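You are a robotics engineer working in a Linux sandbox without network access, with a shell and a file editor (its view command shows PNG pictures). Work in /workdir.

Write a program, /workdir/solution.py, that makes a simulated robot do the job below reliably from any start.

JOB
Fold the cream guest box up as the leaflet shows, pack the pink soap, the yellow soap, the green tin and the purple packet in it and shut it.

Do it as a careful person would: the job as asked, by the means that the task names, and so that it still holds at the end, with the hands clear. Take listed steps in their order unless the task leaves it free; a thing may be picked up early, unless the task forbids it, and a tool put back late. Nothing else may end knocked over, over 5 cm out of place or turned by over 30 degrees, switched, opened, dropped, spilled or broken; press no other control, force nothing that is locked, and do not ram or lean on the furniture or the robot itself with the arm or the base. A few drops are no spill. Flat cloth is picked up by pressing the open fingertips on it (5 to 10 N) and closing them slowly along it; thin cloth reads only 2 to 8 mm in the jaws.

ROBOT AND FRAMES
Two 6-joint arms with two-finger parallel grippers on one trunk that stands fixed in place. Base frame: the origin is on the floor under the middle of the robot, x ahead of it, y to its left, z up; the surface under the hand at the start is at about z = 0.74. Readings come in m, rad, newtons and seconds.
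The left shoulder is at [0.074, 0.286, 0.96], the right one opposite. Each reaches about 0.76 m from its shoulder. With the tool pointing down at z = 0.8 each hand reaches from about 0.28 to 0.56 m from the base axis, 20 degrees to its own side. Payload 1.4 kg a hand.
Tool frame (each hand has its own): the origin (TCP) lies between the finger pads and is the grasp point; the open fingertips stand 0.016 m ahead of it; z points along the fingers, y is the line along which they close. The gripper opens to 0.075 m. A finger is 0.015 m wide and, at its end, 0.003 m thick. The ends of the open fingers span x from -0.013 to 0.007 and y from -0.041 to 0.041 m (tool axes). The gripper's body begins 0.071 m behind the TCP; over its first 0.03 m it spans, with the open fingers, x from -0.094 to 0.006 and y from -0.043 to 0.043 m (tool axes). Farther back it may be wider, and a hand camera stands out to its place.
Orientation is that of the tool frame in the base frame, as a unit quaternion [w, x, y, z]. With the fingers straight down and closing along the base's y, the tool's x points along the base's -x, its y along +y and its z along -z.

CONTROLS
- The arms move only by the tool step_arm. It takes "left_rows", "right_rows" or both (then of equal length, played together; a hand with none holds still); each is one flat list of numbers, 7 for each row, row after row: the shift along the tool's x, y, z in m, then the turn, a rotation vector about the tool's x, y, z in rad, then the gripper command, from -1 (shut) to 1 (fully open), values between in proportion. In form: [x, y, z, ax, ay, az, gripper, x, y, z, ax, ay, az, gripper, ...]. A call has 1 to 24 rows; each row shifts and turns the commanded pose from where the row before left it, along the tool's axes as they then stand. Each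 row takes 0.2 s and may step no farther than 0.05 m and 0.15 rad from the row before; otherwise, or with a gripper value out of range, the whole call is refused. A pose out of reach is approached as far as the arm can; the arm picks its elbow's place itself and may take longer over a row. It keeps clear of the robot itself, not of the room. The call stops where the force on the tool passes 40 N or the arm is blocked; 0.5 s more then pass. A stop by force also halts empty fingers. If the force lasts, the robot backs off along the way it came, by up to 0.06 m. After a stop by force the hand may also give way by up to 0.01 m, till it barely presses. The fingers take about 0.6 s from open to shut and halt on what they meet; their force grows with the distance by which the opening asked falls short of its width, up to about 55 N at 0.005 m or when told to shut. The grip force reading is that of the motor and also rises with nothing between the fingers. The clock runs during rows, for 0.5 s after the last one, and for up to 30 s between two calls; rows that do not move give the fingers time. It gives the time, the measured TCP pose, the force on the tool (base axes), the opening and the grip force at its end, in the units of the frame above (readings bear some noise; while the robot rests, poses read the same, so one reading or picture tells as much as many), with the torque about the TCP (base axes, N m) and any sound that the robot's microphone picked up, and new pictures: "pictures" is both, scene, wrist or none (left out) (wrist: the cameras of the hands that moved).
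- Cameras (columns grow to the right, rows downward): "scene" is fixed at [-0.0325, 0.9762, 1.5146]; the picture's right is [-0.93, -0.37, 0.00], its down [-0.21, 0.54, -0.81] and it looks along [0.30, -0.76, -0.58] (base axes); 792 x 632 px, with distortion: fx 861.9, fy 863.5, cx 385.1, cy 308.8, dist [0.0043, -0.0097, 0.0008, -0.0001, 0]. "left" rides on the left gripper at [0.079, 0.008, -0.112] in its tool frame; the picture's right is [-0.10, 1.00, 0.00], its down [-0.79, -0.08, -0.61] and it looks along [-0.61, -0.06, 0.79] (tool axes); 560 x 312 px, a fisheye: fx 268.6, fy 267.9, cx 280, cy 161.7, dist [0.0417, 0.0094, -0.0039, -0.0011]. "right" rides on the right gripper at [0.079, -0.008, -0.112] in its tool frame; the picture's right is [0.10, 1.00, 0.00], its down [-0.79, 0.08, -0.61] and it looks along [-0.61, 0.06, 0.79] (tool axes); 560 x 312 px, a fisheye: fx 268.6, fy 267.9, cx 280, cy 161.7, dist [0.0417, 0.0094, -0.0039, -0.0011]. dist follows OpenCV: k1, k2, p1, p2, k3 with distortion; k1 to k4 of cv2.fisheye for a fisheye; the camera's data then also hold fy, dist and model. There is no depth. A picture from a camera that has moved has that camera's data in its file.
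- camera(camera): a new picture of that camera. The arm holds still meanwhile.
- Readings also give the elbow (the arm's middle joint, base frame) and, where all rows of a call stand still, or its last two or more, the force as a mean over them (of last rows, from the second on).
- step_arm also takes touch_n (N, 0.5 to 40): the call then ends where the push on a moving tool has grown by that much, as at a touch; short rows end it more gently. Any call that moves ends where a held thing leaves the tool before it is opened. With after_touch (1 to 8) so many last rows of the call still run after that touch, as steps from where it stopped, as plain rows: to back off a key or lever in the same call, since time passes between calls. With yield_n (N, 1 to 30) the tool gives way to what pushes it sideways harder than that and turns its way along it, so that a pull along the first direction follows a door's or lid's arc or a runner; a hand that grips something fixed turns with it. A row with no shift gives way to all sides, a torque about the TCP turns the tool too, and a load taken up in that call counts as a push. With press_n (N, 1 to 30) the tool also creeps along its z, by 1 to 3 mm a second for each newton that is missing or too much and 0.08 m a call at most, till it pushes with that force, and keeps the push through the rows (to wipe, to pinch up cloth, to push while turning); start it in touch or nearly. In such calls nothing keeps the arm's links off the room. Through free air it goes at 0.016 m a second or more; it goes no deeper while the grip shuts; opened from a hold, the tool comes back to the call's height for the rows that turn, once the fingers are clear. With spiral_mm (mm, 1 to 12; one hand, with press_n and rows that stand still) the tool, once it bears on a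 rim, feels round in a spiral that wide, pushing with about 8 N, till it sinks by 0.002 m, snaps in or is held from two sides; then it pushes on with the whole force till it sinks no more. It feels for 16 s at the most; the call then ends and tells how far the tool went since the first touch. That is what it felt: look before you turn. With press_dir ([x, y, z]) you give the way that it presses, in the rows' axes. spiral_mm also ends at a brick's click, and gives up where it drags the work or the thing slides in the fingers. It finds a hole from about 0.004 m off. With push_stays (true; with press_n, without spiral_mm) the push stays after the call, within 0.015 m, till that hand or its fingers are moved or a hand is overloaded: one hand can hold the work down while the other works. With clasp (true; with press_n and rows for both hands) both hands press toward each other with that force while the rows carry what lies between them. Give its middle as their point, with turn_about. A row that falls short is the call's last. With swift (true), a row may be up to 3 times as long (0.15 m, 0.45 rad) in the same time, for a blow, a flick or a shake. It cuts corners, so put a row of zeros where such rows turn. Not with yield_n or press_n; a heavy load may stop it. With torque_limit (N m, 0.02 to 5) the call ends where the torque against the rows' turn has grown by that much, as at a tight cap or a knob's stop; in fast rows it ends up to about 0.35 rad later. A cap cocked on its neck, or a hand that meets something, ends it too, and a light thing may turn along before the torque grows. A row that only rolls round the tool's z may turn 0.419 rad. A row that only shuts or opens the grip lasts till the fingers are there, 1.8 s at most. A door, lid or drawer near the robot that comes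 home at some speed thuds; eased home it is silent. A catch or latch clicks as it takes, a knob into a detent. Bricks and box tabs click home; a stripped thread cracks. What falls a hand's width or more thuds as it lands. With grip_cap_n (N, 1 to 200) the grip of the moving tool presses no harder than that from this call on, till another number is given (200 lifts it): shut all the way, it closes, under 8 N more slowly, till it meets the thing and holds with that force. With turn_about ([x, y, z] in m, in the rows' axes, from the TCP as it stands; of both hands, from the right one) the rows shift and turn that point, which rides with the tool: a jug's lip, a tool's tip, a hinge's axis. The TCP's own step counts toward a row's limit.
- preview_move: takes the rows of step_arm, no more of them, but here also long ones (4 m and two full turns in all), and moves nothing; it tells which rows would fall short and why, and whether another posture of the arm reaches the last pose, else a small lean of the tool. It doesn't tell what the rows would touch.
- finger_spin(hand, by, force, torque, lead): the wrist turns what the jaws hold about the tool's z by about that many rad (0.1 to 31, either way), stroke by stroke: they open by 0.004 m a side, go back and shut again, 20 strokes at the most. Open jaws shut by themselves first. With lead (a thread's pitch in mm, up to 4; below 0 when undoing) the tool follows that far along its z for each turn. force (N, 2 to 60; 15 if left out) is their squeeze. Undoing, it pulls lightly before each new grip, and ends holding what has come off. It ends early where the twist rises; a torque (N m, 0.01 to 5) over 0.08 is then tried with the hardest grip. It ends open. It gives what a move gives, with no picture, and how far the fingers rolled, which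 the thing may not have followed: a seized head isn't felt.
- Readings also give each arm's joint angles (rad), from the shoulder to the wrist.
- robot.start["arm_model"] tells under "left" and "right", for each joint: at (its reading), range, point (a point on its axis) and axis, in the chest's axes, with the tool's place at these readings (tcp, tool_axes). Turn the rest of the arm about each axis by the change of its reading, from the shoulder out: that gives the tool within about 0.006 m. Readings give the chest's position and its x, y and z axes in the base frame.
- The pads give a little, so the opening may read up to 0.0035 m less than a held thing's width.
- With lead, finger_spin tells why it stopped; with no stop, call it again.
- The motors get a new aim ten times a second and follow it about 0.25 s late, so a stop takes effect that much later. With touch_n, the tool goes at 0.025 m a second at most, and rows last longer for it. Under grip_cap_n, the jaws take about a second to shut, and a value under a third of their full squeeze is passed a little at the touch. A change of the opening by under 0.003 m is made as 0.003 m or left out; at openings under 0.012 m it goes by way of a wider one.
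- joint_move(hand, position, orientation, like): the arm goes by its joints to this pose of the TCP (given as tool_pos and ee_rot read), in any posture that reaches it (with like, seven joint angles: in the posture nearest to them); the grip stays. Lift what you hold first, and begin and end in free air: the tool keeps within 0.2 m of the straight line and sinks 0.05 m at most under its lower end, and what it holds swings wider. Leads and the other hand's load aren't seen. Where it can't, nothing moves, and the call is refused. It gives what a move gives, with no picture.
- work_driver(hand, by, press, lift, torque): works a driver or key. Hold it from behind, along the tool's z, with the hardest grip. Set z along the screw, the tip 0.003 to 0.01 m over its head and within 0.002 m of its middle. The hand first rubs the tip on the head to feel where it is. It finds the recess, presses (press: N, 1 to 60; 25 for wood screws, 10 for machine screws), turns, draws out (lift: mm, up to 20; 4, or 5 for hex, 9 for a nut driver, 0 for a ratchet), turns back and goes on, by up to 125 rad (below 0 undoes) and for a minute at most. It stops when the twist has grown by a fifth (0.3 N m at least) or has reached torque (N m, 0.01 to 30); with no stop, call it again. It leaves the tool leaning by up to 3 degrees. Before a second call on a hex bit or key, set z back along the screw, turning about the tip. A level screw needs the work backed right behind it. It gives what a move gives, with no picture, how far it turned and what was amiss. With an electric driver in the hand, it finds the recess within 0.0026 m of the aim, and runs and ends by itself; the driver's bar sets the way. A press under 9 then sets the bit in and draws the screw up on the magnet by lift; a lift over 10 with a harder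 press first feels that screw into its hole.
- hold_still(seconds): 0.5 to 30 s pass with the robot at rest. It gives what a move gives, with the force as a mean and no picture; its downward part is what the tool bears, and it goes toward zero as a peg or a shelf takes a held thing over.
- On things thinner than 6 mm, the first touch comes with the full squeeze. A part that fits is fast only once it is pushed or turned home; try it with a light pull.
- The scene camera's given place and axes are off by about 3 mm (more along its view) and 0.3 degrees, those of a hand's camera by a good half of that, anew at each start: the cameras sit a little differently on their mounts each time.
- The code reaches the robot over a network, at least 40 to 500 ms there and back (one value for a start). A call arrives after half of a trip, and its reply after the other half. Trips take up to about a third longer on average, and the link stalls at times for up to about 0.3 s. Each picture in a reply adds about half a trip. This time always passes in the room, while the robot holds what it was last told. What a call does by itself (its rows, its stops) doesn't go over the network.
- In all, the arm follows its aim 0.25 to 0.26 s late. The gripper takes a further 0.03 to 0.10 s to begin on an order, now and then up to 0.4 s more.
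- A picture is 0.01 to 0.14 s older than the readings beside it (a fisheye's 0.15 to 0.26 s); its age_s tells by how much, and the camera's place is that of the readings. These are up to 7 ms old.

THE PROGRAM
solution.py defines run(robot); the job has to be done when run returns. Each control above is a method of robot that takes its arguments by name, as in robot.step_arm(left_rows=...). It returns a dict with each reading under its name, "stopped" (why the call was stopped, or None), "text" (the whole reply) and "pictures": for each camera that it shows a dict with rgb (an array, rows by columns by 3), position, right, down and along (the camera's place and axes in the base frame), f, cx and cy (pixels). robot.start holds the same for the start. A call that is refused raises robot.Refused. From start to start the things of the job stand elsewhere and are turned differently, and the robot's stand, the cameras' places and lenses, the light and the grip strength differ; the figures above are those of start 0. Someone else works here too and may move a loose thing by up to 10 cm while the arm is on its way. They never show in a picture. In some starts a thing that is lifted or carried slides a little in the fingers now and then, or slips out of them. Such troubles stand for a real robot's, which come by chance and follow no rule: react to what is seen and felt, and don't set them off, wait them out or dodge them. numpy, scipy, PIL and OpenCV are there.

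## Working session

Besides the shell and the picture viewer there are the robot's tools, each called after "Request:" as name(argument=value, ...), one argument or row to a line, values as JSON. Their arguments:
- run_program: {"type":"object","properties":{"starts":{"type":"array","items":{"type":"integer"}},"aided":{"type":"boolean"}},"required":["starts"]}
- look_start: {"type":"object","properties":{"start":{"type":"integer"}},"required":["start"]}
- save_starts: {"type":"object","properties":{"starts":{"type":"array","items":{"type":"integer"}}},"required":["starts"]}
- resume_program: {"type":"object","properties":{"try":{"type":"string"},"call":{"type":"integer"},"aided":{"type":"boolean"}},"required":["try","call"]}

Start 0 reads:
time_s: 0.0
left_tool_pos: [0.2704, 0.0378, 0.9531]
left_ee_rot: [0.002, 0.002, 1.0, 0.001]
left_wrist_force: [-0.5, -0.1, -0.3]
left_ft_torque: [0.0, 0.01, 0.0]
left_gripper_width: 0.075
left_gripper_force: 0.0
left_joint angles: [0.803, 0.36, 0.0, 1.504, 1.274, 1.574, 0.798]
left_elbow: [0.139, 0.2192, 1.2069]
right_tool_pos: [0.304, -0.3019, 0.9968]
right_ee_rot: [-0.008, -0.004, 1.0, 0.003]
right_wrist_force: [-0.7, 0.6, 0.6]
right_ft_torque: [0.01, -0.02, 0.04]
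right_gripper_width: 0.075
right_gripper_force: 0.1
right_joint angles: [-0.007, 0.075, 0.0, 1.684, 1.398, 1.567, -0.016]
right_elbow: [0.1001, -0.3, 1.223]
chest position: [-0.0, -0.0001, 0.96]
chest axes: [[1.0, 0.0, 0.0], [0.0, 1.0, 0.0], [0.0, 0.0, 1.0]]
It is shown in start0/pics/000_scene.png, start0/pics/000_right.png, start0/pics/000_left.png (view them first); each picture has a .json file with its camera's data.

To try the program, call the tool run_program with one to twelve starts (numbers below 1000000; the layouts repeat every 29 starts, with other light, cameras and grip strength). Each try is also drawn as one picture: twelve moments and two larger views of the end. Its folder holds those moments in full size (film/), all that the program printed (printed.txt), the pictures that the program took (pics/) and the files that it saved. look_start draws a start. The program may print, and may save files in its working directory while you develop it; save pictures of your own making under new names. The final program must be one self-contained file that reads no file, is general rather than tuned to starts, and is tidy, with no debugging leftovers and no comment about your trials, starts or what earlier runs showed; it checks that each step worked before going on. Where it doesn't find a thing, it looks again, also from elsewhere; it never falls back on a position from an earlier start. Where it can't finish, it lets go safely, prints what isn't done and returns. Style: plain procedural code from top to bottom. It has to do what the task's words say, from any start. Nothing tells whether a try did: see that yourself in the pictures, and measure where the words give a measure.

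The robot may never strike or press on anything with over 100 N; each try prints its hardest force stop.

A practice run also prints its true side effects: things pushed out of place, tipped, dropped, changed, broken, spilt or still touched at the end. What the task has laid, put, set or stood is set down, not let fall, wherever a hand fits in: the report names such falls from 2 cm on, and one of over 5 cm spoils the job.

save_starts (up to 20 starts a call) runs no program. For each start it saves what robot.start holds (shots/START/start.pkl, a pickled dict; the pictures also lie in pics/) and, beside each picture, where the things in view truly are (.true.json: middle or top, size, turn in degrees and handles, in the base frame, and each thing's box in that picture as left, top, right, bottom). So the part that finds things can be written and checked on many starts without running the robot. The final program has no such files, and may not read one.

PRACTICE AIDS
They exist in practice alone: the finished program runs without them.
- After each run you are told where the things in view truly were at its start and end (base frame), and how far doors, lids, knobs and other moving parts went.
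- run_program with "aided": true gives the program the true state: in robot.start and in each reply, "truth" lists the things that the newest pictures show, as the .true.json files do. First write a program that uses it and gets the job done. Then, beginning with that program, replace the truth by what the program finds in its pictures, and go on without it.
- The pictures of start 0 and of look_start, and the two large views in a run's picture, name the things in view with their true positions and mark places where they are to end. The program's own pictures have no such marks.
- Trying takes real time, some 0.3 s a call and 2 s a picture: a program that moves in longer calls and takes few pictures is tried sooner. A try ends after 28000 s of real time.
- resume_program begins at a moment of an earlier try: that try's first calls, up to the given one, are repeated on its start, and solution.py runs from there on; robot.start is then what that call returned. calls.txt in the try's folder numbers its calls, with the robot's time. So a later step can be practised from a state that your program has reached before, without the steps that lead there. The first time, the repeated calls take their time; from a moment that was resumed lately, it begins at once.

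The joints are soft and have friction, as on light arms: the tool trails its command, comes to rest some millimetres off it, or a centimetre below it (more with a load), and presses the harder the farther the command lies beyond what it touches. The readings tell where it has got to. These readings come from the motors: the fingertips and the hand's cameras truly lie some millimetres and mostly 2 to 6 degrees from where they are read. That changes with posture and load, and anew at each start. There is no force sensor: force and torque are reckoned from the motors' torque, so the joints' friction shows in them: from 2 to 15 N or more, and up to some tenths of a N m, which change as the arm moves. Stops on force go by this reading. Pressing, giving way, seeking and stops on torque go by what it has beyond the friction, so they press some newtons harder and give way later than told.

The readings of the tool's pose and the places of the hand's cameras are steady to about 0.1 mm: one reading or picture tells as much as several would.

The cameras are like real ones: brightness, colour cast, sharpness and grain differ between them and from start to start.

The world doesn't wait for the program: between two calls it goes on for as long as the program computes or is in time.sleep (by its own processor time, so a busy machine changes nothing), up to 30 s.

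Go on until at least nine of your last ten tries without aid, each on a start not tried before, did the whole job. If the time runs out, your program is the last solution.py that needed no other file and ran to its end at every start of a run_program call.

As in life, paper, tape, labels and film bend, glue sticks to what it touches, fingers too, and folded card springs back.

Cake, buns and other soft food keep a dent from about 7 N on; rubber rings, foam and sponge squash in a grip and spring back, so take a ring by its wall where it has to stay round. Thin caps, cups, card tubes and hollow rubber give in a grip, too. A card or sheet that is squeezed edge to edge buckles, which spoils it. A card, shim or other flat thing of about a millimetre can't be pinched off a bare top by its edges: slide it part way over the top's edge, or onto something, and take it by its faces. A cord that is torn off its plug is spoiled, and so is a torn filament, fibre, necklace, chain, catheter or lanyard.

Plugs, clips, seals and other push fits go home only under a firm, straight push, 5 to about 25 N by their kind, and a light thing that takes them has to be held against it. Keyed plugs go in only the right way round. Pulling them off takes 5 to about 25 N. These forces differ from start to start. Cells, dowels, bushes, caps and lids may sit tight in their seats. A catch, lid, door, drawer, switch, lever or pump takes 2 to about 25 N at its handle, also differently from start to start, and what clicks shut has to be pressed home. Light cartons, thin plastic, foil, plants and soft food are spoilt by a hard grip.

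```bash
cd /workdir; ls -laR . | head -60; cat start0/pics/*.json; nproc; free -g; python3 -c "import cv2, scipy, numpy; print(cv2.__version__, scipy.__version__, numpy.__version__)"
```

```text
.:
total 16
drwxr-xr-x  4 agent agent 4096 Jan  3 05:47 .
drwxr-xr-x 22 root  root  4096 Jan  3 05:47 ..
drwxr-xr-x  2 agent agent 4096 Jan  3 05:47 pics
drwxr-xr-x  3 agent agent 4096 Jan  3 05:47 start0

./pics:
total 8
drwxr-xr-x 2 agent agent 4096 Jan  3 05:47 .
drwxr-xr-x 4 agent agent 4096 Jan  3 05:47 ..

./start0:
total 12
drwxr-xr-x 3 agent agent 4096 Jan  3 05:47 .
drwxr-xr-x 4 agent agent 4096 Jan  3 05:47 ..
drwxr-xr-x 2 agent agent 4096 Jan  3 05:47 pics

./start0/pics:
total 1236
drwxr-xr-x 2 agent agent   4096 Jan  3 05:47 .
drwxr-xr-x 3 agent agent   4096 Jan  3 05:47 ..
-rw-r--r-- 1 agent agent    274 Jan  1  1970 000_left.json
-rw-r--r-- 1 agent agent 281754 Jan  1  1970 000_left.png
-rw-r--r-- 1 agent agent    275 Jan  1  1970 000_right.json
-rw-r--r-- 1 agent agent 285194 Jan  1  1970 000_right.png
-rw-r--r-- 1 agent agent    277 Jan  1  1970 000_scene.json
-rw-r--r-- 1 agent agent 674037 Jan  1  1970 000_scene.png
{"position": [0.1902, 0.046, 1.0654], "right": [0.1019, 0.9948, 0.0011], "down": [0.7847, -0.081, 0.6146], "along": [0.6115, -0.0618, -0.7888], "f": 268.6, "cx": 280.0, "cy": 161.7, "fy": 267.9, "dist": [0.0417, 0.0094, -0.0039, -0.0011], "model": "fisheye", "age_s": 0.225}{"position": [0.2285, -0.3104, 1.1097], "right": [-0.1055, 0.9944, 0.0058], "down": [0.7966, 0.081, 0.5991], "along": [0.5953, 0.0678, -0.8006], "f": 268.6, "cx": 280.0, "cy": 161.7, "fy": 267.9, "dist": [0.0417, 0.0094, -0.0039, -0.0011], "model": "fisheye", "age_s": 0.218}{"position": [-0.0325, 0.9762, 1.5146], "right": [-0.9304, -0.3667, 0.0], "down": [-0.2126, 0.5396, -0.8147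], "along": [0.2987, -0.7579, -0.58], "f": 861.9, "cx": 385.1, "cy": 308.8, "fy": 863.5, "dist": [0.0043, -0.0097, 0.0008, -0.0001, 0], "model": "radial", "age_s": 0.089}2
               total        used        free      shared  buff/cache   available
Mem:               3           0           3           0           0           3
Swap:              0           0           0
4.12.0 1.16.1 2.3.5
```

View /workdir/start0/pics/000_scene.png

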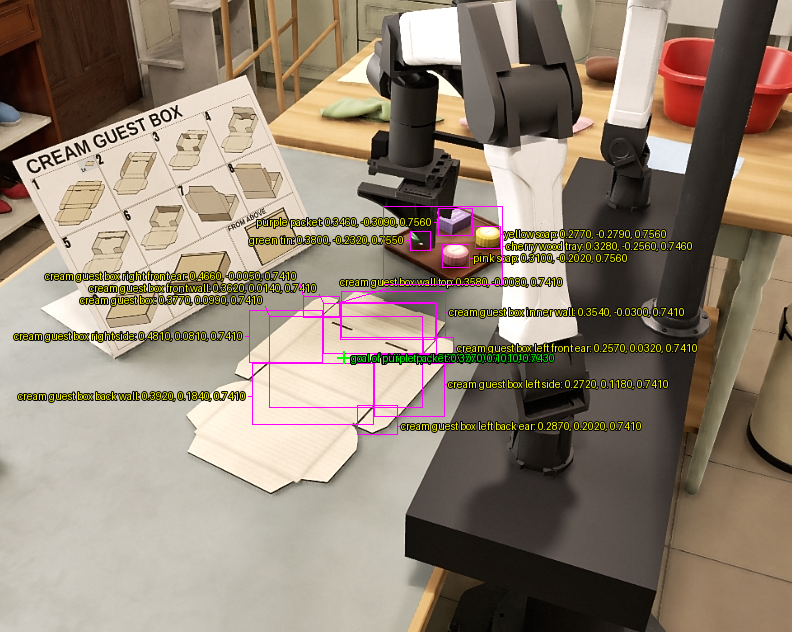

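View /workdir/start0/pics/000_right.png

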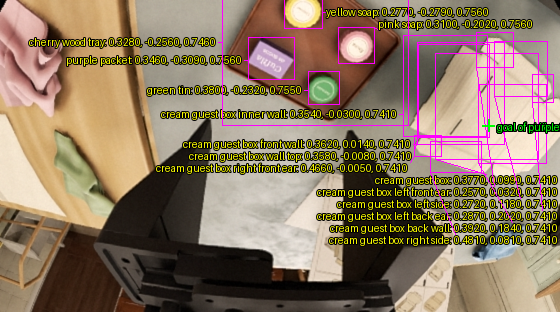

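View /workdir/start0/pics/000_left.png

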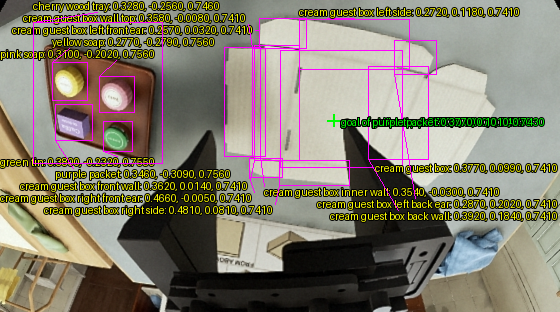

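Request:
save_starts(
  starts=[0,1,2,3,4,5,6,7,8,9,10,11,12,13,14,15,16,17,18,19],
)

```text
shots/0: start.pkl, pics/000_scene.true.json, pics/000_right.true.json, pics/000_left.true.json
shots/1: start.pkl, pics/000_scene.true.json, pics/000_right.true.json, pics/000_left.true.json
shots/2: start.pkl, pics/000_scene.true.json, pics/000_right.true.json, pics/000_left.true.json
shots/3: start.pkl, pics/000_scene.true.json, pics/000_right.true.json, pics/000_left.true.json
shots/4: start.pkl, pics/000_scene.true.json, pics/000_right.true.json, pics/000_left.true.json
shots/5: start.pkl, pics/000_scene.true.json, pics/000_right.true.json, pics/000_left.true.json
shots/6: start.pkl, pics/000_scene.true.json, pics/000_right.true.json, pics/000_left.true.json
shots/7: start.pkl, pics/000_scene.true.json, pics/000_right.true.json, pics/000_left.true.json
shots/8: start.pkl, pics/000_scene.true.json, pics/000_right.true.json, pics/000_left.true.json
shots/9: start.pkl, pics/000_scene.true.json, pics/000_right.true.json, pics/000_left.true.json
shots/10: start.pkl, pics/000_scene.true.json, pics/000_right.true.json, pics/000_left.true.json
shots/11: start.pkl, pics/000_scene.true.json, pics/000_right.true.json, pics/000_left.true.json
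shots/12: start.pkl, pics/000_scene.true.json, pics/000_right.true.json, pics/000_left.true.json
shots/13: start.pkl, pics/000_scene.true.json, pics/000_right.true.json, pics/000_left.true.json
shots/14: start.pkl, pics/000_scene.true.json, pics/000_right.true.json, pics/000_left.true.json
shots/15: start.pkl, pics/000_scene.true.json, pics/000_right.true.json, pics/000_left.true.json
shots/16: start.pkl, pics/000_scene.true.json, pics/000_right.true.json, pics/000_left.true.json
shots/17: start.pkl, pics/000_scene.true.json, pics/000_right.true.json, pics/000_left.true.json
shots/18: start.pkl, pics/000_scene.true.json, pics/000_right.true.json, pics/000_left.true.json
shots/19: start.pkl, pics/000_scene.true.json, pics/000_right.true.json, pics/000_left.true.json
```

Request:
save_starts(
  starts=[20,21,22,23,24,25,26,27,28,29,30,31,32,33,34,35,36,37,38,39],
)

```text
shots/20: start.pkl, pics/000_scene.true.json, pics/000_right.true.json, pics/000_left.true.json
shots/21: start.pkl, pics/000_scene.true.json, pics/000_right.true.json, pics/000_left.true.json
shots/22: start.pkl, pics/000_scene.true.json, pics/000_right.true.json, pics/000_left.true.json
shots/23: start.pkl, pics/000_scene.true.json, pics/000_right.true.json, pics/000_left.true.json
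shots/24: start.pkl, pics/000_scene.true.json, pics/000_right.true.json, pics/000_left.true.json
shots/25: start.pkl, pics/000_scene.true.json, pics/000_right.true.json, pics/000_left.true.json
shots/26: start.pkl, pics/000_scene.true.json, pics/000_right.true.json, pics/000_left.true.json
shots/27: start.pkl, pics/000_scene.true.json, pics/000_right.true.json, pics/000_left.true.json
shots/28: start.pkl, pics/000_scene.true.json, pics/000_right.true.json, pics/000_left.true.json
shots/29: start.pkl, pics/000_scene.true.json, pics/000_right.true.json, pics/000_left.true.json
shots/30: start.pkl, pics/000_scene.true.json, pics/000_right.true.json, pics/000_left.true.json
shots/31: start.pkl, pics/000_scene.true.json, pics/000_right.true.json, pics/000_left.true.json
shots/32: start.pkl, pics/000_scene.true.json, pics/000_right.true.json, pics/000_left.true.json
shots/33: start.pkl, pics/000_scene.true.json, pics/000_right.true.json, pics/000_left.true.json
shots/34: start.pkl, pics/000_scene.true.json, pics/000_right.true.json, pics/000_left.true.json
shots/35: start.pkl, pics/000_scene.true.json, pics/000_right.true.json, pics/000_left.true.json
shots/36: start.pkl, pics/000_scene.true.json, pics/000_right.true.json, pics/000_left.true.json
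shots/37: start.pkl, pics/000_scene.true.json, pics/000_right.true.json, pics/000_left.true.json
shots/38: start.pkl, pics/000_scene.true.json, pics/000_right.true.json, pics/000_left.true.json
shots/39: start.pkl, pics/000_scene.true.json, pics/000_right.true.json, pics/000_left.true.json
```

```bash
cd /workdir; ls shots/0 shots/0/pics; python3 -m json.tool shots/0/pics/000_scene.true.json | tr -d ' \n' | sed 's/},/},\n/g'; echo; python3 -c "
import pickle
d=pickle.load(open('shots/0/start.pkl','rb'))
for k,v in d.items():
    if k=='pictures':
        for c,p in v.items(): print(c,{a:(b if a!='rgb' else b.shape) for a,b in p.items()})
    else: print(k,v)
"
```

```text
shots/0:
pics
start.pkl

shots/0/pics:
000_left.json
000_left.png
000_left.true.json
000_right.json
000_right.png
000_right.true.json
000_scene.json
000_scene.png
000_scene.true.json
{"time_s":0.0,"things":[{"name":"creamguestbox","centre":[0.377,0.099,0.741],"size":[0.173,0.133,0.003],"yaw":-10.0,"tilt":0,"foot_top_z":[0.74,0.743],"box":[269,316,422,407]},
{"name":"pinksoap","centre":[0.31,-0.202,0.756],"size":[0.043,0.043,0.022],"yaw":-114.0,"tilt":0,"foot_top_z":[0.745,0.767],"box":[442,244,469,267]},
{"name":"creamguestboxinside","top":[0.377,0.101,0.743],"size":[0.146,0.096],"yaw":-10.0},
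{"name":"yellowsoap","centre":[0.277,-0.279,0.756],"size":[0.043,0.043,0.022],"yaw":-114.0,"tilt":0,"foot_top_z":[0.745,0.767],"box":[475,226,500,248]},
{"name":"greentin","centre":[0.38,-0.232,0.755],"size":[0.042,0.042,0.021],"yaw":-114.0,"tilt":0,"foot_top_z":[0.745,0.766],"box":[410,231,430,250]},
{"name":"purplepacket","centre":[0.346,-0.309,0.756],"size":[0.05,0.034,0.022],"yaw":-114.0,"tilt":0,"foot_top_z":[0.745,0.767],"box":[438,208,472,235]},
{"name":"creamguestboxleftfrontear","centre":[0.257,0.032,0.741],"handles":[[0.262,0.012,0.741]],"moves":"turns","axis":[-0.98,0.17,0.0],"pivot":[0.261,0.056,0.741],"now":-0.0,"shut_open":[90.0,0.0],"box":[423,337,453,363]},
{"name":"creamguestboxleftside","centre":[0.272,0.118,0.741],"moves":"turns","axis":[0.17,0.98,0.0],"pivot":[0.292,0.114,0.741],"now":0.0,"shut_open":[90.0,0.0],"box":[374,354,444,416]},
{"name":"creamguestboxfrontwall","centre":[0.362,0.014,0.741],"moves":"turns","axis":[-0.98,0.17,0.0],"pivot":[0.365,0.034,0.741],"now":-0.0,"shut_open":[90.0,0.0],"box":[323,303,436,353]},
{"name":"creamguestboxwalltop","centre":[0.358,-0.008,0.741],"moves":"turns","axis":[-0.98,0.17,0.0],"pivot":[0.358,-0.005,0.741],"now":-0.0,"shut_open":[90.0,0.0],"box":[340,302,435,339]},
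{"name":"creamguestboxinnerwall","centre":[0.354,-0.03,0.741],"handles":[[0.352,-0.041,0.741]],"moves":"turns","axis":[-0.98,0.17,0.0],"pivot":[0.357,-0.011,0.741],"now":0.0,"shut_open":[90.0,0.0],"box":[341,291,445,337]},
{"name":"cherrywoodtray","centre":[0.328,-0.256,0.746],"size":[0.19,0.17,0.012],"yaw":-114.0,"tilt":0,"foot_top_z":[0.74,0.752],"box":[383,206,502,284]},
{"name":"creamguestboxleftbackear","centre":[0.287,0.202,0.741],"handles":[[0.298,0.217,0.741]],"moves":"turns","axis":[0.98,-0.17,0.0],"pivot":[0.283,0.18,0.741],"now":0.0,"shut_open":[90.0,0.0],"box":[357,405,397,434]},
{"name":"creamguestboxbackwall","centre":[0.392,0.184,0.741],"moves":"turns","axis":[0.98,-0.17,0.0],"pivot":[0.388,0.165,0.741],"now":-0.0,"shut_open":[90.0,0.0],"box":[252,363,373,424]},
{"name":"creamguestboxrightfrontear","centre":[0.466,-0.005,0.741],"handles":[[0.459,-0.022,0.741]],"moves":"turns","axis":[-0.98,0.17,0.0],"pivot":[0.471,0.019,0.741],"now":-0.0,"shut_open":[90.0,0.0],"box":[303,296,339,317]},
{"name":"creamguestboxrightside","centre":[0.481,0.081,0.741],"moves":"turns","axis":[-0.17,-0.98,0.0],"pivot":[0.462,0.084,0.741],"now":0.0,"shut_open":[90.0,0.0],"box":[249,310,322,362]}]}
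stopped None
text time_s: 0.0
left_tool_pos: [0.2704, 0.0378, 0.9531]
left_ee_rot: [0.002, 0.002, 1.0, 0.001]
left_wrist_force: [-0.5, -0.1, -0.3]
left_ft_torque: [0.0, 0.01, 0.0]
left_gripper_width: 0.075
left_gripper_force: 0.0
left_joint angles: [0.803, 0.36, 0.0, 1.504, 1.274, 1.574, 0.798]
left_elbow: [0.139, 0.2192, 1.2069]
right_tool_pos: [0.304, -0.3019, 0.9968]
right_ee_rot: [-0.008, -0.004, 1.0, 0.003]
right_wrist_force: [-0.7, 0.6, 0.6]
right_ft_torque: [0.01, -0.02, 0.04]
right_gripper_width: 0.075
right_gripper_force: 0.1
right_joint angles: [-0.007, 0.075, 0.0, 1.684, 1.398, 1.567, -0.016]
right_elbow: [0.1001, -0.3, 1.223]
chest position: [-0.0, -0.0001, 0.96]
chest axes: [[1.0, 0.0, 0.0], [0.0, 1.0, 0.0], [0.0, 0.0, 1.0]]
time_s 0.0
left_tool_pos [0.2704, 0.0378, 0.9531]
left_ee_rot [0.002, 0.002, 1.0, 0.001]
left_wrist_force [-0.5, -0.1, -0.3]
left_ft_torque [0.0, 0.01, 0.0]
left_gripper_width 0.075
left_gripper_force 0.0
left_joint angles [0.803, 0.36, 0.0, 1.504, 1.274, 1.574, 0.798]
left_elbow [0.139, 0.2192, 1.2069]
right_tool_pos [0.304, -0.3019, 0.9968]
right_ee_rot [-0.008, -0.004, 1.0, 0.003]
right_wrist_force [-0.7, 0.6, 0.6]
right_ft_torque [0.01, -0.02, 0.04]
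right_gripper_width 0.075
right_gripper_force 0.1
right_joint angles [-0.007, 0.075, 0.0, 1.684, 1.398, 1.567, -0.016]
right_elbow [0.1001, -0.3, 1.223]
chest position [-0.0, -0.0001, 0.96]
chest axes [[1.0, 0.0, 0.0], [0.0, 1.0, 0.0], [0.0, 0.0, 1.0]]
scene {'position': array([-0.0325,  0.9762,  1.5146]), 'right': array([-0.9304, -0.3667,  0.    ]), 'down': array([-0.2126,  0.5396, -0.8147]), 'along': array([ 0.2987, -0.7579, -0.58  ]), 'f': 861.9, 'cx': 385.1, 'cy': 308.8, 'fy': 863.5, 'dist': array([ 0.0043, -0.0097,  0.0008, -0.0001,  0.    ]), 'model': 'radial', 'age_s': 0.089, 'rgb': (632, 792, 3)}
right {'position': array([ 0.2285, -0.3104,  1.1097]), 'right': array([-0.1055,  0.9944,  0.0058]), 'down': array([0.7966, 0.081 , 0.5991]), 'along': array([ 0.5953,  0.0678, -0.8006]), 'f': 268.6, 'cx': 280.0, 'cy': 161.7, 'fy': 267.9, 'dist': array([ 0.0417,  0.0094, -0.0039, -0.0011]), 'model': 'fisheye', 'age_s': 0.218, 'rgb': (312, 560, 3)}
left {'position': array([0.1902, 0.046 , 1.0654]), 'right': array([0.1019, 0.9948, 0.0011]), 'down': array([ 0.7847, -0.081 ,  0.6146]), 'along': array([ 0.6115, -0.0618, -0.7888]), 'f': 268.6, 'cx': 280.0, 'cy': 161.7, 'fy': 267.9, 'dist': array([ 0.0417,  0.0094, -0.0039, -0.0011]), 'model': 'fisheye', 'age_s': 0.225, 'rgb': (312, 560, 3)}
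arm_model {'left': {'at': [0.80233, 0.36024, 0.0, 1.50465, 1.27479, 1.57429, 0.79762], 'range': [[-2.58309, 3.01942], [-1.53589, 2.05949], [0.0, 0.0], [0.03491, 3.05433], [-1.53589, 1.53589], [0.03491, 3.10669], [-2.05949, 2.05949]], 'point': [[0.06, 0.3, -0.0409], [0.0739, 0.2856, 0.0], [0.0739, 0.2856, 0.0], [0.1386, 0.2187, 0.247], [0.3136, 0.0376, 0.2334], [0.3412, 0.0091, 0.1595], [0.3139, 0.0376, 0.1241]], 'axis': [[0.0, 0.0, -1.0], [0.719, 0.6951, 0.0], [0.0, 0.0, 0.0], [0.719, 0.6951, 0.0], [0.719, 0.6951, 0.0], [0.6951, -0.719, 0.0018], [-0.0038, -0.0011, 1.0]], 'slides': [False, False, False, False, False, False, False], 'tcp': [0.2704, 0.0379, -0.007], 'tool_axes': [[-1.0, 0.0046, -0.0038], [0.0046, 1.0, 0.0012], [0.0038, 0.0011, -1.0]]}, 'right': {'at': [-0.00768, 0.07575, 0.0, 1.68407, 1.39818, 1.56661, -0.01553], 'range': [[-2.58309, 3.01942], [-1.53589, 2.05949], [0.0, 0.0], [0.03491, 3.05433], [-1.53589, 1.53589], [0.03491, 3.10669], [-2.05949, 2.05949]], 'point': [[0.06, -0.3, -0.0409], [0.08, -0.3001, 0.0], [0.08, -0.3001, 0.0], [0.1, -0.3003, 0.2632], [0.3519, -0.3022, 0.2761], [0.3902, -0.3025, 0.2015], [0.3501, -0.3021, 0.1668]], 'axis': [[0.0, 0.0, 1.0], [0.0076, 1.0, 0.0], [0.0, 0.0, 0.0], [0.0076, 1.0, 0.0], [0.0076, 1.0, 0.0], [-0.9998, 0.0076, 0.0164], [-0.0164, 0.0043, -0.9999]], 'slides': [False, False, False, False, False, False, False], 'tcp': [0.304, -0.3018, 0.0366], 'tool_axes': [[-0.9998, -0.0079, 0.0163], [-0.0079, 1.0, 0.0045], [-0.0164, 0.0043, -0.9999]]}}
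```

View /workdir/shots/0/pics/000_scene.png

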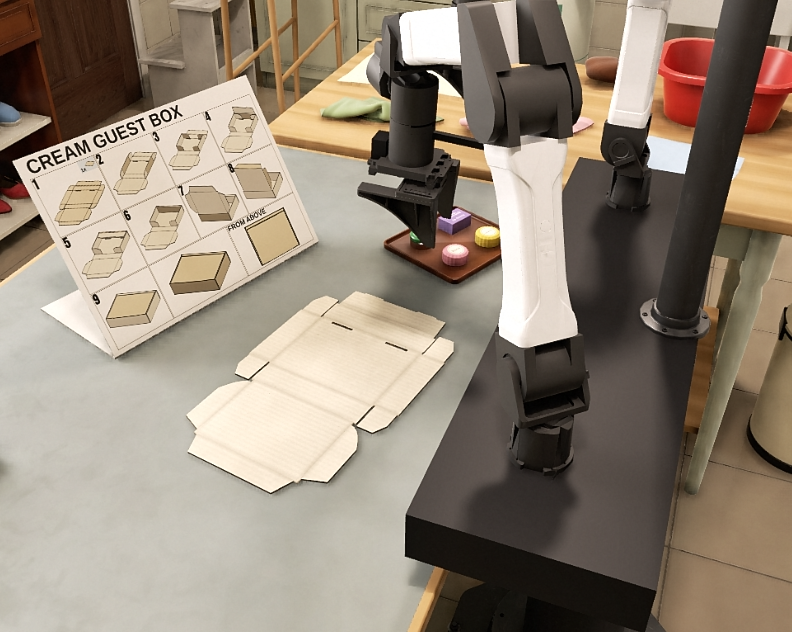

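```bash
cd /workdir; mkdir -p v; python3 -c "
import cv2
im=cv2.imread('shots/0/pics/000_scene.png')
import numpy as np
src=np.float32([[13,160],[247,75],[319,240],[114,357]]);dst=np.float32([[0,0],[1400,0],[1400,1100],[0,1100]])
cv2.imwrite('v/leaf.png',cv2.warpPerspective(im,cv2.getPerspectiveTransform(src,dst),(1400,1100),flags=cv2.INTER_CUBIC))
cv2.imwrite('v/blank.png',cv2.resize(im[280:500,175:465],None,fx=4,fy=4,interpolation=cv2.INTER_CUBIC))
"
python3 - <<'E'
import json,glob
names={}
for s in range(40):
    th={}
    for c in ('scene','left','right'):
        for t in json.load(open(f'shots/{s}/pics/000_{c}.true.json'))['things']:
            th[t['name']]=t
            names.setdefault(t['name'],[]).append(s)
    b=th.get('cream guest box')
    tr=[t for n,t in th.items() if 'tray' in n]
    print(s,b and (b['centre'],b['size'],b['yaw']),[(t['name'],t['centre'],t['yaw']) for t in tr], th.get('cream guest box inside',{}).get('size'))
for n,v in names.items(): print(n,len(set(v)))
E
```

```text
0 ([0.377, 0.099, 0.741], [0.173, 0.133, 0.003], -10.0) [('cherry wood tray', [0.328, -0.256, 0.746], -114.0)] [0.146, 0.096]
1 ([0.446, 0.125, 0.741], [0.173, 0.133, 0.003], 13.0) [('cherry wood tray', [0.423, -0.243, 0.746], -116.0)] [0.146, 0.096]
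2 ([0.524, 0.194, 0.741], [0.173, 0.133, 0.003], -13.0) [('cherry wood tray', [0.444, -0.145, 0.746], -3.0)] [0.146, 0.096]
3 ([0.477, 0.217, 0.741], [0.173, 0.133, 0.003], 34.0) [('cherry wood tray', [0.399, -0.153, 0.746], -13.0)] [0.146, 0.096]
4 ([0.478, 0.199, 0.741], [0.173, 0.133, 0.003], -18.0) [('cherry wood tray', [0.432, -0.134, 0.746], 12.0)] [0.146, 0.096]
5 ([0.485, 0.198, 0.741], [0.173, 0.133, 0.003], -7.0) [('cherry wood tray', [0.438, -0.208, 0.746], 48.0)] [0.146, 0.096]
6 ([0.41, 0.105, 0.741], [0.173, 0.133, 0.003], 7.0) [('cherry wood tray', [0.343, -0.2, 0.746], -81.0)] [0.146, 0.096]
7 ([0.403, 0.089, 0.741], [0.173, 0.133, 0.003], 25.0) [('cherry wood tray', [0.407, -0.234, 0.746], -123.0)] [0.146, 0.096]
8 ([0.444, 0.16, 0.741], [0.173, 0.133, 0.003], -31.0) [('cherry wood tray', [0.404, -0.114, 0.746], 71.0)] [0.146, 0.096]
9 ([0.519, 0.1, 0.741], [0.173, 0.133, 0.003], 77.0) [] [0.146, 0.096]
10 ([0.47, 0.163, 0.741], [0.173, 0.133, 0.003], -173.0) [('cherry wood tray', [0.38, -0.189, 0.746], -16.0)] [0.146, 0.096]
11 ([0.55, 0.217, 0.741], [0.173, 0.133, 0.003], 44.0) [] [0.146, 0.096]
12 ([0.382, 0.158, 0.741], [0.173, 0.133, 0.003], 165.0) [('cherry wood tray', [0.405, -0.224, 0.746], 34.0)] [0.146, 0.096]
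13 ([0.39, 0.183, 0.741], [0.173, 0.133, 0.003], -30.0) [] [0.146, 0.096]
14 ([0.366, 0.147, 0.741], [0.173, 0.133, 0.003], 31.0) [('cherry wood tray', [0.303, -0.166, 0.746], 52.0)] [0.146, 0.096]
15 ([0.442, 0.07, 0.741], [0.173, 0.133, 0.003], 33.0) [('cherry wood tray', [0.47, -0.211, 0.746], 87.0)] [0.146, 0.096]
16 ([0.517, 0.135, 0.741], [0.173, 0.133, 0.003], -22.0) [('cherry wood tray', [0.435, -0.159, 0.746], -46.0)] [0.146, 0.096]
17 ([0.329, 0.206, 0.741], [0.173, 0.133, 0.003], -15.0) [] [0.146, 0.096]
18 ([0.404, 0.163, 0.741], [0.173, 0.133, 0.003], -18.0) [('cherry wood tray', [0.383, -0.179, 0.746], 46.0)] [0.146, 0.096]
19 ([0.505, 0.178, 0.741], [0.173, 0.133, 0.003], -4.0) [('cherry wood tray', [0.396, -0.099, 0.746], 69.0)] [0.146, 0.096]
20 ([0.445, 0.122, 0.741], [0.173, 0.133, 0.003], 7.0) [('cherry wood tray', [0.484, -0.247, 0.746], -56.0)] [0.146, 0.096]
21 ([0.429, 0.128, 0.741], [0.173, 0.133, 0.003], 27.0) [('cherry wood tray', [0.433, -0.229, 0.746], 141.0)] [0.146, 0.096]
22 ([0.539, 0.201, 0.741], [0.173, 0.133, 0.003], 34.0) [('cherry wood tray', [0.547, -0.103, 0.746], -154.0)] [0.146, 0.096]
23 ([0.406, 0.219, 0.741], [0.173, 0.133, 0.003], -28.0) [('cherry wood tray', [0.31, -0.201, 0.746], 89.0)] [0.146, 0.096]
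24 ([0.401, 0.2, 0.741], [0.173, 0.133, 0.003], 27.0) [('cherry wood tray', [0.442, -0.137, 0.746], 137.0)] [0.146, 0.096]
25 ([0.477, 0.159, 0.741], [0.173, 0.133, 0.003], -62.0) [] [0.146, 0.096]
26 ([0.461, 0.06, 0.741], [0.173, 0.133, 0.003], 4.0) [('cherry wood tray', [0.372, -0.253, 0.746], 40.0)] [0.146, 0.096]
27 ([0.426, 0.121, 0.741], [0.173, 0.133, 0.003], -33.0) [('cherry wood tray', [0.376, -0.241, 0.746], 27.0)] [0.146, 0.096]
28 ([0.433, 0.158, 0.741], [0.173, 0.133, 0.003], -20.0) [('cherry wood tray', [0.292, -0.095, 0.746], -88.0)] [0.146, 0.096]
29 ([0.377, 0.099, 0.741], [0.173, 0.133, 0.003], -10.0) [('cherry wood tray', [0.328, -0.256, 0.746], -114.0)] [0.146, 0.096]
30 ([0.446, 0.125, 0.741], [0.173, 0.133, 0.003], 13.0) [('cherry wood tray', [0.423, -0.243, 0.746], -116.0)] [0.146, 0.096]
31 ([0.524, 0.194, 0.741], [0.173, 0.133, 0.003], -13.0) [('cherry wood tray', [0.444, -0.145, 0.746], -3.0)] [0.146, 0.096]
32 ([0.477, 0.217, 0.741], [0.173, 0.133, 0.003], 34.0) [('cherry wood tray', [0.399, -0.153, 0.746], -13.0)] [0.146, 0.096]
33 ([0.478, 0.199, 0.741], [0.173, 0.133, 0.003], -18.0) [('cherry wood tray', [0.432, -0.134, 0.746], 12.0)] [0.146, 0.096]
34 ([0.485, 0.198, 0.741], [0.173, 0.133, 0.003], -7.0) [('cherry wood tray', [0.438, -0.208, 0.746], 48.0)] [0.146, 0.096]
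35 ([0.41, 0.105, 0.741], [0.173, 0.133, 0.003], 7.0) [('cherry wood tray', [0.343, -0.2, 0.746], -81.0)] [0.146, 0.096]
36 ([0.403, 0.089, 0.741], [0.173, 0.133, 0.003], 25.0) [('cherry wood tray', [0.407, -0.234, 0.746], -123.0)] [0.146, 0.096]
37 ([0.444, 0.16, 0.741], [0.173, 0.133, 0.003], -31.0) [] [0.146, 0.096]
38 ([0.519, 0.1, 0.741], [0.173, 0.133, 0.003], 77.0) [] [0.146, 0.096]
39 ([0.47, 0.163, 0.741], [0.173, 0.133, 0.003], -173.0) [('cherry wood tray', [0.38, -0.189, 0.746], -16.0)] [0.146, 0.096]
cream guest box 40
pink soap 40
cream guest box inside 40
yellow soap 40
green tin 40
purple packet 40
cream guest box left front ear 34
cream guest box left side 37
cream guest box front wall 37
cream guest box wall top 36
cream guest box inner wall 32
cherry wood tray 33
cream guest box left back ear 36
cream guest box back wall 40
cream guest box right front ear 20
cream guest box right side 19
cream guest box left lid wing 22
cream guest box lid 21
cream guest box lid flap 8
cream guest box right lid wing 6
muddy handkerchief 7
cream guest box right back ear 7
damp guest towel 4
```

View /workdir/v/leaf.png

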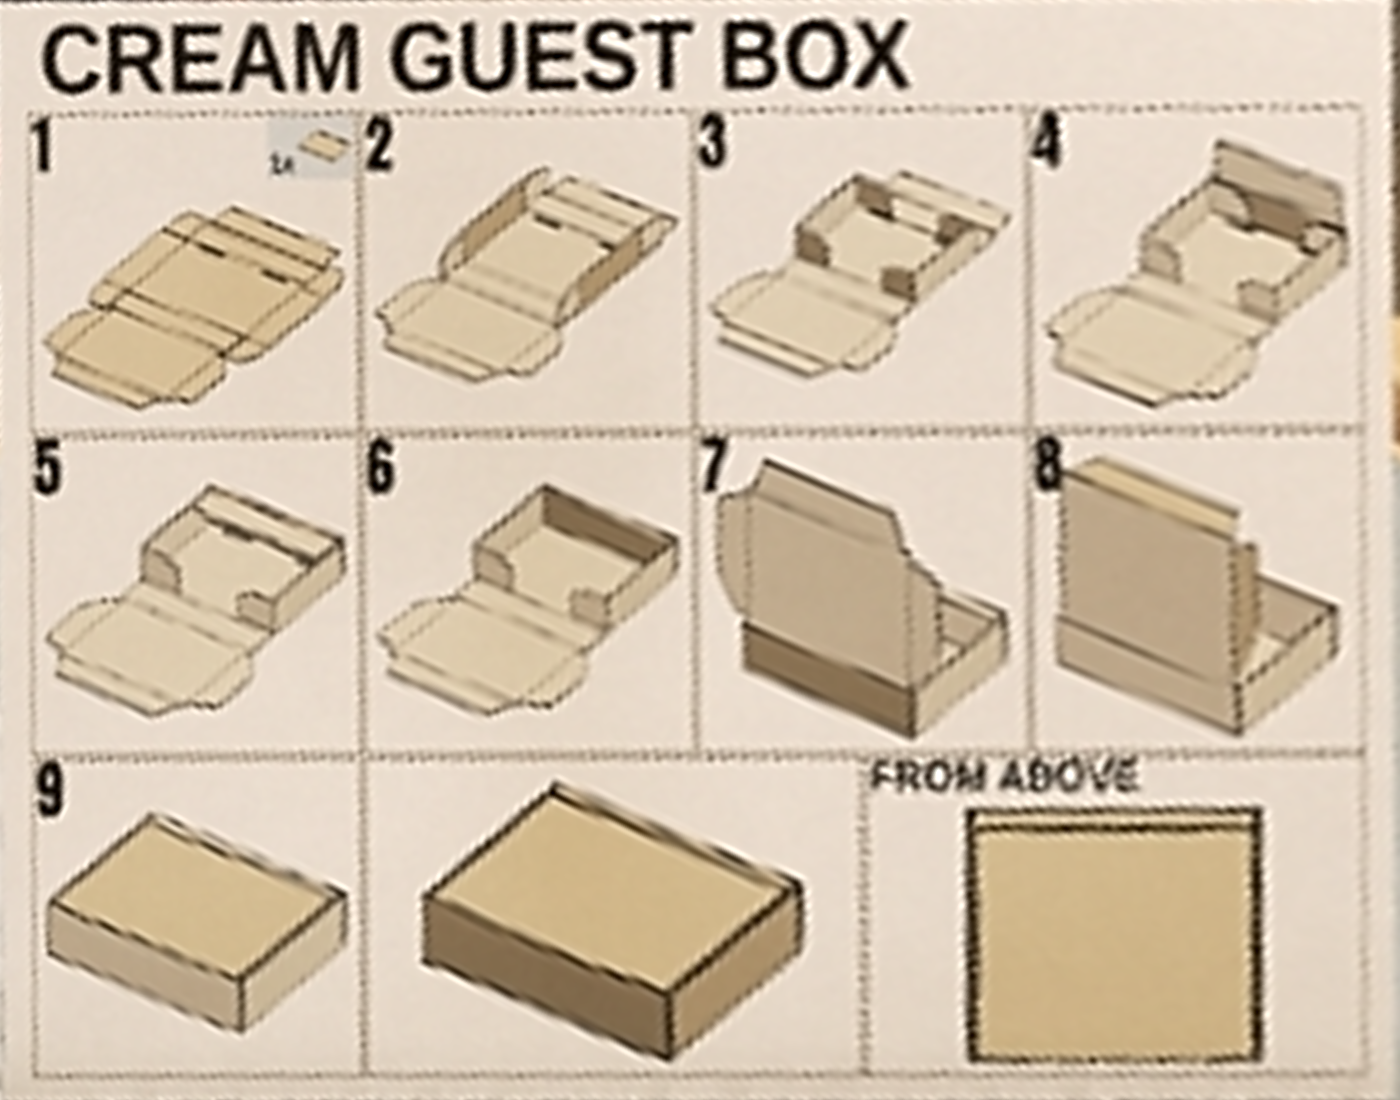

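View /workdir/v/blank.png

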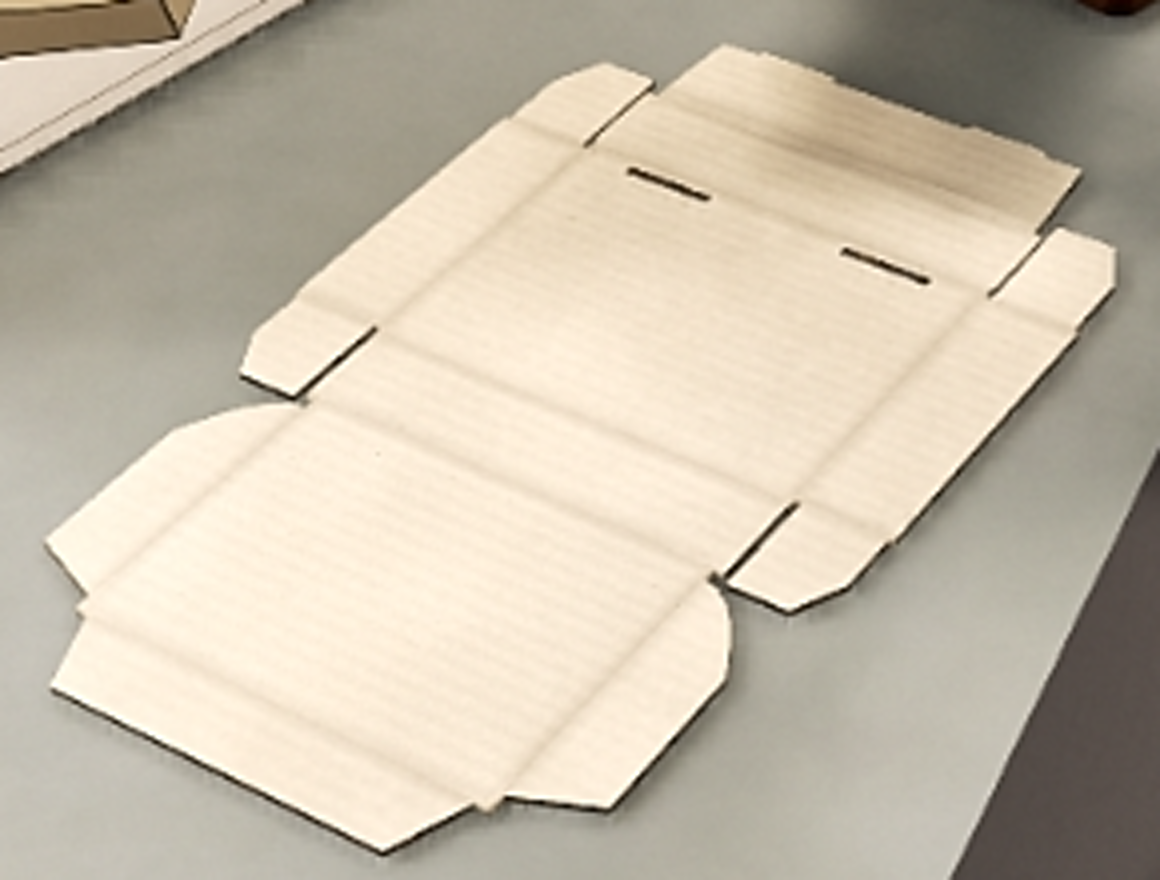

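```bash
cd /workdir; python3 - <<'E'
import cv2,numpy as np
ims=[cv2.putText(cv2.resize(cv2.imread(f'shots/{s}/pics/000_scene.png'),(396,316),interpolation=cv2.INTER_AREA),str(s),(5,305),0,1,(0,0,255),2) for s in range(32)]
for k in range(2):
    cv2.imwrite(f'v/all{k}.jpg',np.vstack([np.hstack(ims[k*16+r*4:k*16+r*4+4]) for r in range(4)]))
import json
from collections import defaultdict
acc=defaultdict(lambda:defaultdict(list))
for s in range(40):
    th={}
    for c in ('scene','left','right'):
        for t in json.load(open(f'shots/{s}/pics/000_{c}.true.json'))['things']:
            th[t['name']]=t
    b=th['cream guest box'];a=np.radians(b['yaw']);R=np.array([[np.cos(a),-np.sin(a),0],[np.sin(a),np.cos(a),0],[0,0,1]])
    for n,t in th.items():
        if n.startswith('cream') and 'pivot' in t:
            for k in ('centre','pivot'):
                acc[n][k].append(R.T@(np.array(t[k])-b['centre']))
            if 'handles' in t: acc[n]['h'].append(R.T@(np.array(t['handles'][0])-b['centre']))
            acc[n]['axis'].append(R.T@np.array(t['axis'])/1000)
            acc[n]['so'].append(np.array(t['shut_open']+[t['now']])/1000)
        elif not n.startswith('cream') and n not in('pink soap','yellow soap','green tin','purple packet','cherry wood tray'): print(s,t)
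for n,d in acc.items():
    print(n[16:],{k:np.round(np.mean(v,0)*1000,1).tolist() for k,v in d.items()})
E
```

```text
9 {'name': 'muddy handkerchief', 'centre': [0.147, -0.632, 0.761], 'corners': [[0.033, -0.707, 0.761], [0.226, -0.747, 0.761], [0.267, -0.552, 0.761], [0.074, -0.512, 0.761]], 'top_z': 0.762, 'own_corners': [[0.267, -0.552, 0.761], [0.074, -0.512, 0.761], [0.033, -0.707, 0.761], [0.226, -0.747, 0.761]], 'lies_open': 1.0, 'box': [100, -132, 311, 69]}
11 {'name': 'muddy handkerchief', 'centre': [0.148, -0.582, 0.761], 'corners': [[0.033, -0.657, 0.761], [0.226, -0.696, 0.761], [0.267, -0.502, 0.761], [0.074, -0.462, 0.761]], 'top_z': 0.762, 'own_corners': [[0.267, -0.502, 0.761], [0.074, -0.462, 0.761], [0.033, -0.657, 0.761], [0.226, -0.696, 0.761]], 'lies_open': 1.0, 'box': [73, -151, 308, 68]}
17 {'name': 'damp guest towel', 'centre': [0.352, -0.622, 0.775], 'corners': [[0.194, -0.714, 0.763], [0.449, -0.728, 0.764], [0.457, -0.59, 0.777], [0.329, -0.519, 0.775]], 'top_z': 0.816, 'own_corners': [[0.443, -0.591, 0.763], [0.344, -0.536, 0.763], [0.194, -0.714, 0.763], [0.449, -0.728, 0.764]], 'lies_open': 0.49, 'box': [79, -94, 286, 149]}
19 {'name': 'muddy handkerchief', 'centre': [0.147, -0.582, 0.761], 'corners': [[0.033, -0.657, 0.761], [0.226, -0.697, 0.761], [0.267, -0.502, 0.761], [0.074, -0.462, 0.761]], 'top_z': 0.762, 'own_corners': [[0.267, -0.502, 0.761], [0.074, -0.462, 0.761], [0.033, -0.657, 0.761], [0.226, -0.697, 0.761]], 'lies_open': 1.0, 'box': [67, -147, 298, 70]}
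25 {'name': 'muddy handkerchief', 'centre': [0.147, -0.632, 0.761], 'corners': [[0.033, -0.707, 0.761], [0.226, -0.747, 0.761], [0.267, -0.552, 0.761], [0.074, -0.512, 0.761]], 'top_z': 0.762, 'own_corners': [[0.267, -0.552, 0.761], [0.074, -0.512, 0.761], [0.033, -0.707, 0.761], [0.226, -0.747, 0.761]], 'lies_open': 1.0, 'box': [48, -158, 339, 41]}
25 {'name': 'damp guest towel', 'centre': [0.502, -0.672, 0.775], 'corners': [[0.344, -0.764, 0.763], [0.599, -0.778, 0.764], [0.607, -0.64, 0.777], [0.479, -0.569, 0.775]], 'top_z': 0.816, 'own_corners': [[0.593, -0.641, 0.763], [0.494, -0.586, 0.763], [0.344, -0.764, 0.763], [0.599, -0.778, 0.764]], 'lies_open': 0.49, 'box': [113, 74, 266, 226]}
31 {'name': 'muddy handkerchief', 'centre': [0.147, -0.582, 0.761], 'corners': [[0.033, -0.657, 0.761], [0.226, -0.697, 0.761], [0.267, -0.502, 0.761], [0.074, -0.462, 0.761]], 'top_z': 0.762, 'own_corners': [[0.267, -0.502, 0.761], [0.074, -0.462, 0.761], [0.033, -0.657, 0.761], [0.226, -0.697, 0.761]], 'lies_open': 1.0, 'box': [72, -156, 382, 40]}
31 {'name': 'damp guest towel', 'centre': [0.502, -0.622, 0.775], 'corners': [[0.344, -0.714, 0.763], [0.599, -0.728, 0.764], [0.607, -0.59, 0.777], [0.479, -0.519, 0.775]], 'top_z': 0.816, 'own_corners': [[0.593, -0.591, 0.763], [0.494, -0.536, 0.763], [0.344, -0.714, 0.763], [0.599, -0.728, 0.764]], 'lies_open': 0.49, 'box': [112, 75, 269, 240]}
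37 {'name': 'muddy handkerchief', 'centre': [0.098, -0.582, 0.761], 'corners': [[-0.017, -0.657, 0.761], [0.176, -0.696, 0.761], [0.217, -0.502, 0.761], [0.024, -0.462, 0.761]], 'top_z': 0.762, 'own_corners': [[0.217, -0.502, 0.761], [0.024, -0.462, 0.761], [-0.017, -0.657, 0.761], [0.176, -0.696, 0.761]], 'lies_open': 1.0, 'box': [66, -160, 297, 38]}
37 {'name': 'damp guest towel', 'centre': [0.452, -0.622, 0.775], 'corners': [[0.294, -0.714, 0.763], [0.549, -0.728, 0.764], [0.558, -0.59, 0.777], [0.429, -0.519, 0.775]], 'top_z': 0.816, 'own_corners': [[0.544, -0.591, 0.763], [0.444, -0.536, 0.763], [0.294, -0.714, 0.763], [0.549, -0.728, 0.764]], 'lies_open': 0.49, 'box': [98, 56, 232, 210]}
38 {'name': 'muddy handkerchief', 'centre': [0.147, -0.632, 0.761], 'corners': [[0.033, -0.707, 0.761], [0.226, -0.747, 0.761], [0.267, -0.552, 0.761], [0.074, -0.512, 0.761]], 'top_z': 0.762, 'own_corners': [[0.267, -0.552, 0.761], [0.074, -0.512, 0.761], [0.033, -0.707, 0.761], [0.226, -0.747, 0.761]], 'lies_open': 1.0, 'box': [87, -141, 319, 75]}
left front ear {'centre': [-105.9, -87.4, 0.0], 'pivot': [-106.8, -63.1, 0.0], 'h': [-97.7, -105.6, 0.0], 'axis': [-1.0, -0.0, 0.0], 'so': [90.0, 0.0, 0.0]}
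left side {'centre': [-106.2, 0.1, 0.0], 'pivot': [-86.4, 0.1, 0.0], 'axis': [-0.0, 1.0, 0.0], 'so': [90.0, 0.0, 0.0]}
front wall {'centre': [0.0, -86.2, 0.0], 'pivot': [-0.0, -66.5, 0.0], 'axis': [-1.0, -0.0, 0.0], 'so': [90.0, 0.0, 0.0]}
wall top {'centre': [0.1, -109.1, 0.0], 'pivot': [-0.0, -105.6, 0.0], 'axis': [-1.0, -0.0, 0.0], 'so': [90.0, 0.0, 0.0]}
inner wall {'centre': [-0.0, -131.6, 0.0], 'pivot': [-0.0, -112.4, 0.0], 'h': [0.0, -142.8, 0.0], 'axis': [-1.0, -0.0, 0.0], 'so': [90.0, 0.0, 0.0]}
left back ear {'centre': [-105.8, 85.6, 0.0], 'pivot': [-106.7, 63.2, 0.0], 'h': [-97.8, 101.8, 0.0], 'axis': [1.0, 0.0, 0.0], 'so': [90.0, 0.0, 0.0]}
back wall {'centre': [0.1, 86.2, 0.0], 'pivot': [0.0, 66.6, 0.0], 'axis': [1.0, 0.0, 0.0], 'so': [90.0, 0.0, 0.0]}
right front ear {'centre': [106.0, -87.5, 0.0], 'pivot': [106.8, -63.0, 0.0], 'h': [102.0, -105.6, 0.0], 'axis': [-1.0, -0.0, 0.0], 'so': [90.0, 0.0, 0.0]}
right side {'centre': [106.2, -0.1, 0.0], 'pivot': [86.5, 0.1, 0.0], 'axis': [0.0, -1.0, 0.0], 'so': [90.0, 0.0, 0.0]}
left lid wing {'centre': [-96.2, 169.8, 0.0], 'pivot': [-82.1, 167.5, 0.0], 'h': [-105.1, 178.4, 0.0], 'axis': [-0.0, 1.0, 0.0], 'so': [90.0, 0.0, 0.0]}
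lid {'centre': [-0.1, 167.2, 0.0], 'pivot': [0.1, 105.6, 0.0], 'axis': [1.0, 0.0, 0.0], 'so': [90.0, 0.0, 0.0]}
lid flap {'centre': [0.1, 243.9, 0.0], 'pivot': [0.1, 228.7, 0.0], 'h': [-0.2, 251.7, 0.0], 'axis': [1.0, 0.0, 0.0], 'so': [90.0, 0.0, 0.0]}
right lid wing {'centre': [96.5, 170.1, 0.0], 'pivot': [82.1, 167.3, 0.0], 'h': [105.0, 178.3, 0.0], 'axis': [0.0, -1.0, 0.0], 'so': [90.0, 0.0, 0.0]}
right back ear {'centre': [105.8, 85.8, 0.0], 'pivot': [107.0, 63.6, 0.0], 'h': [101.8, 102.1, 0.0], 'axis': [1.0, 0.0, 0.0], 'so': [90.0, 0.0, 0.0]}
```

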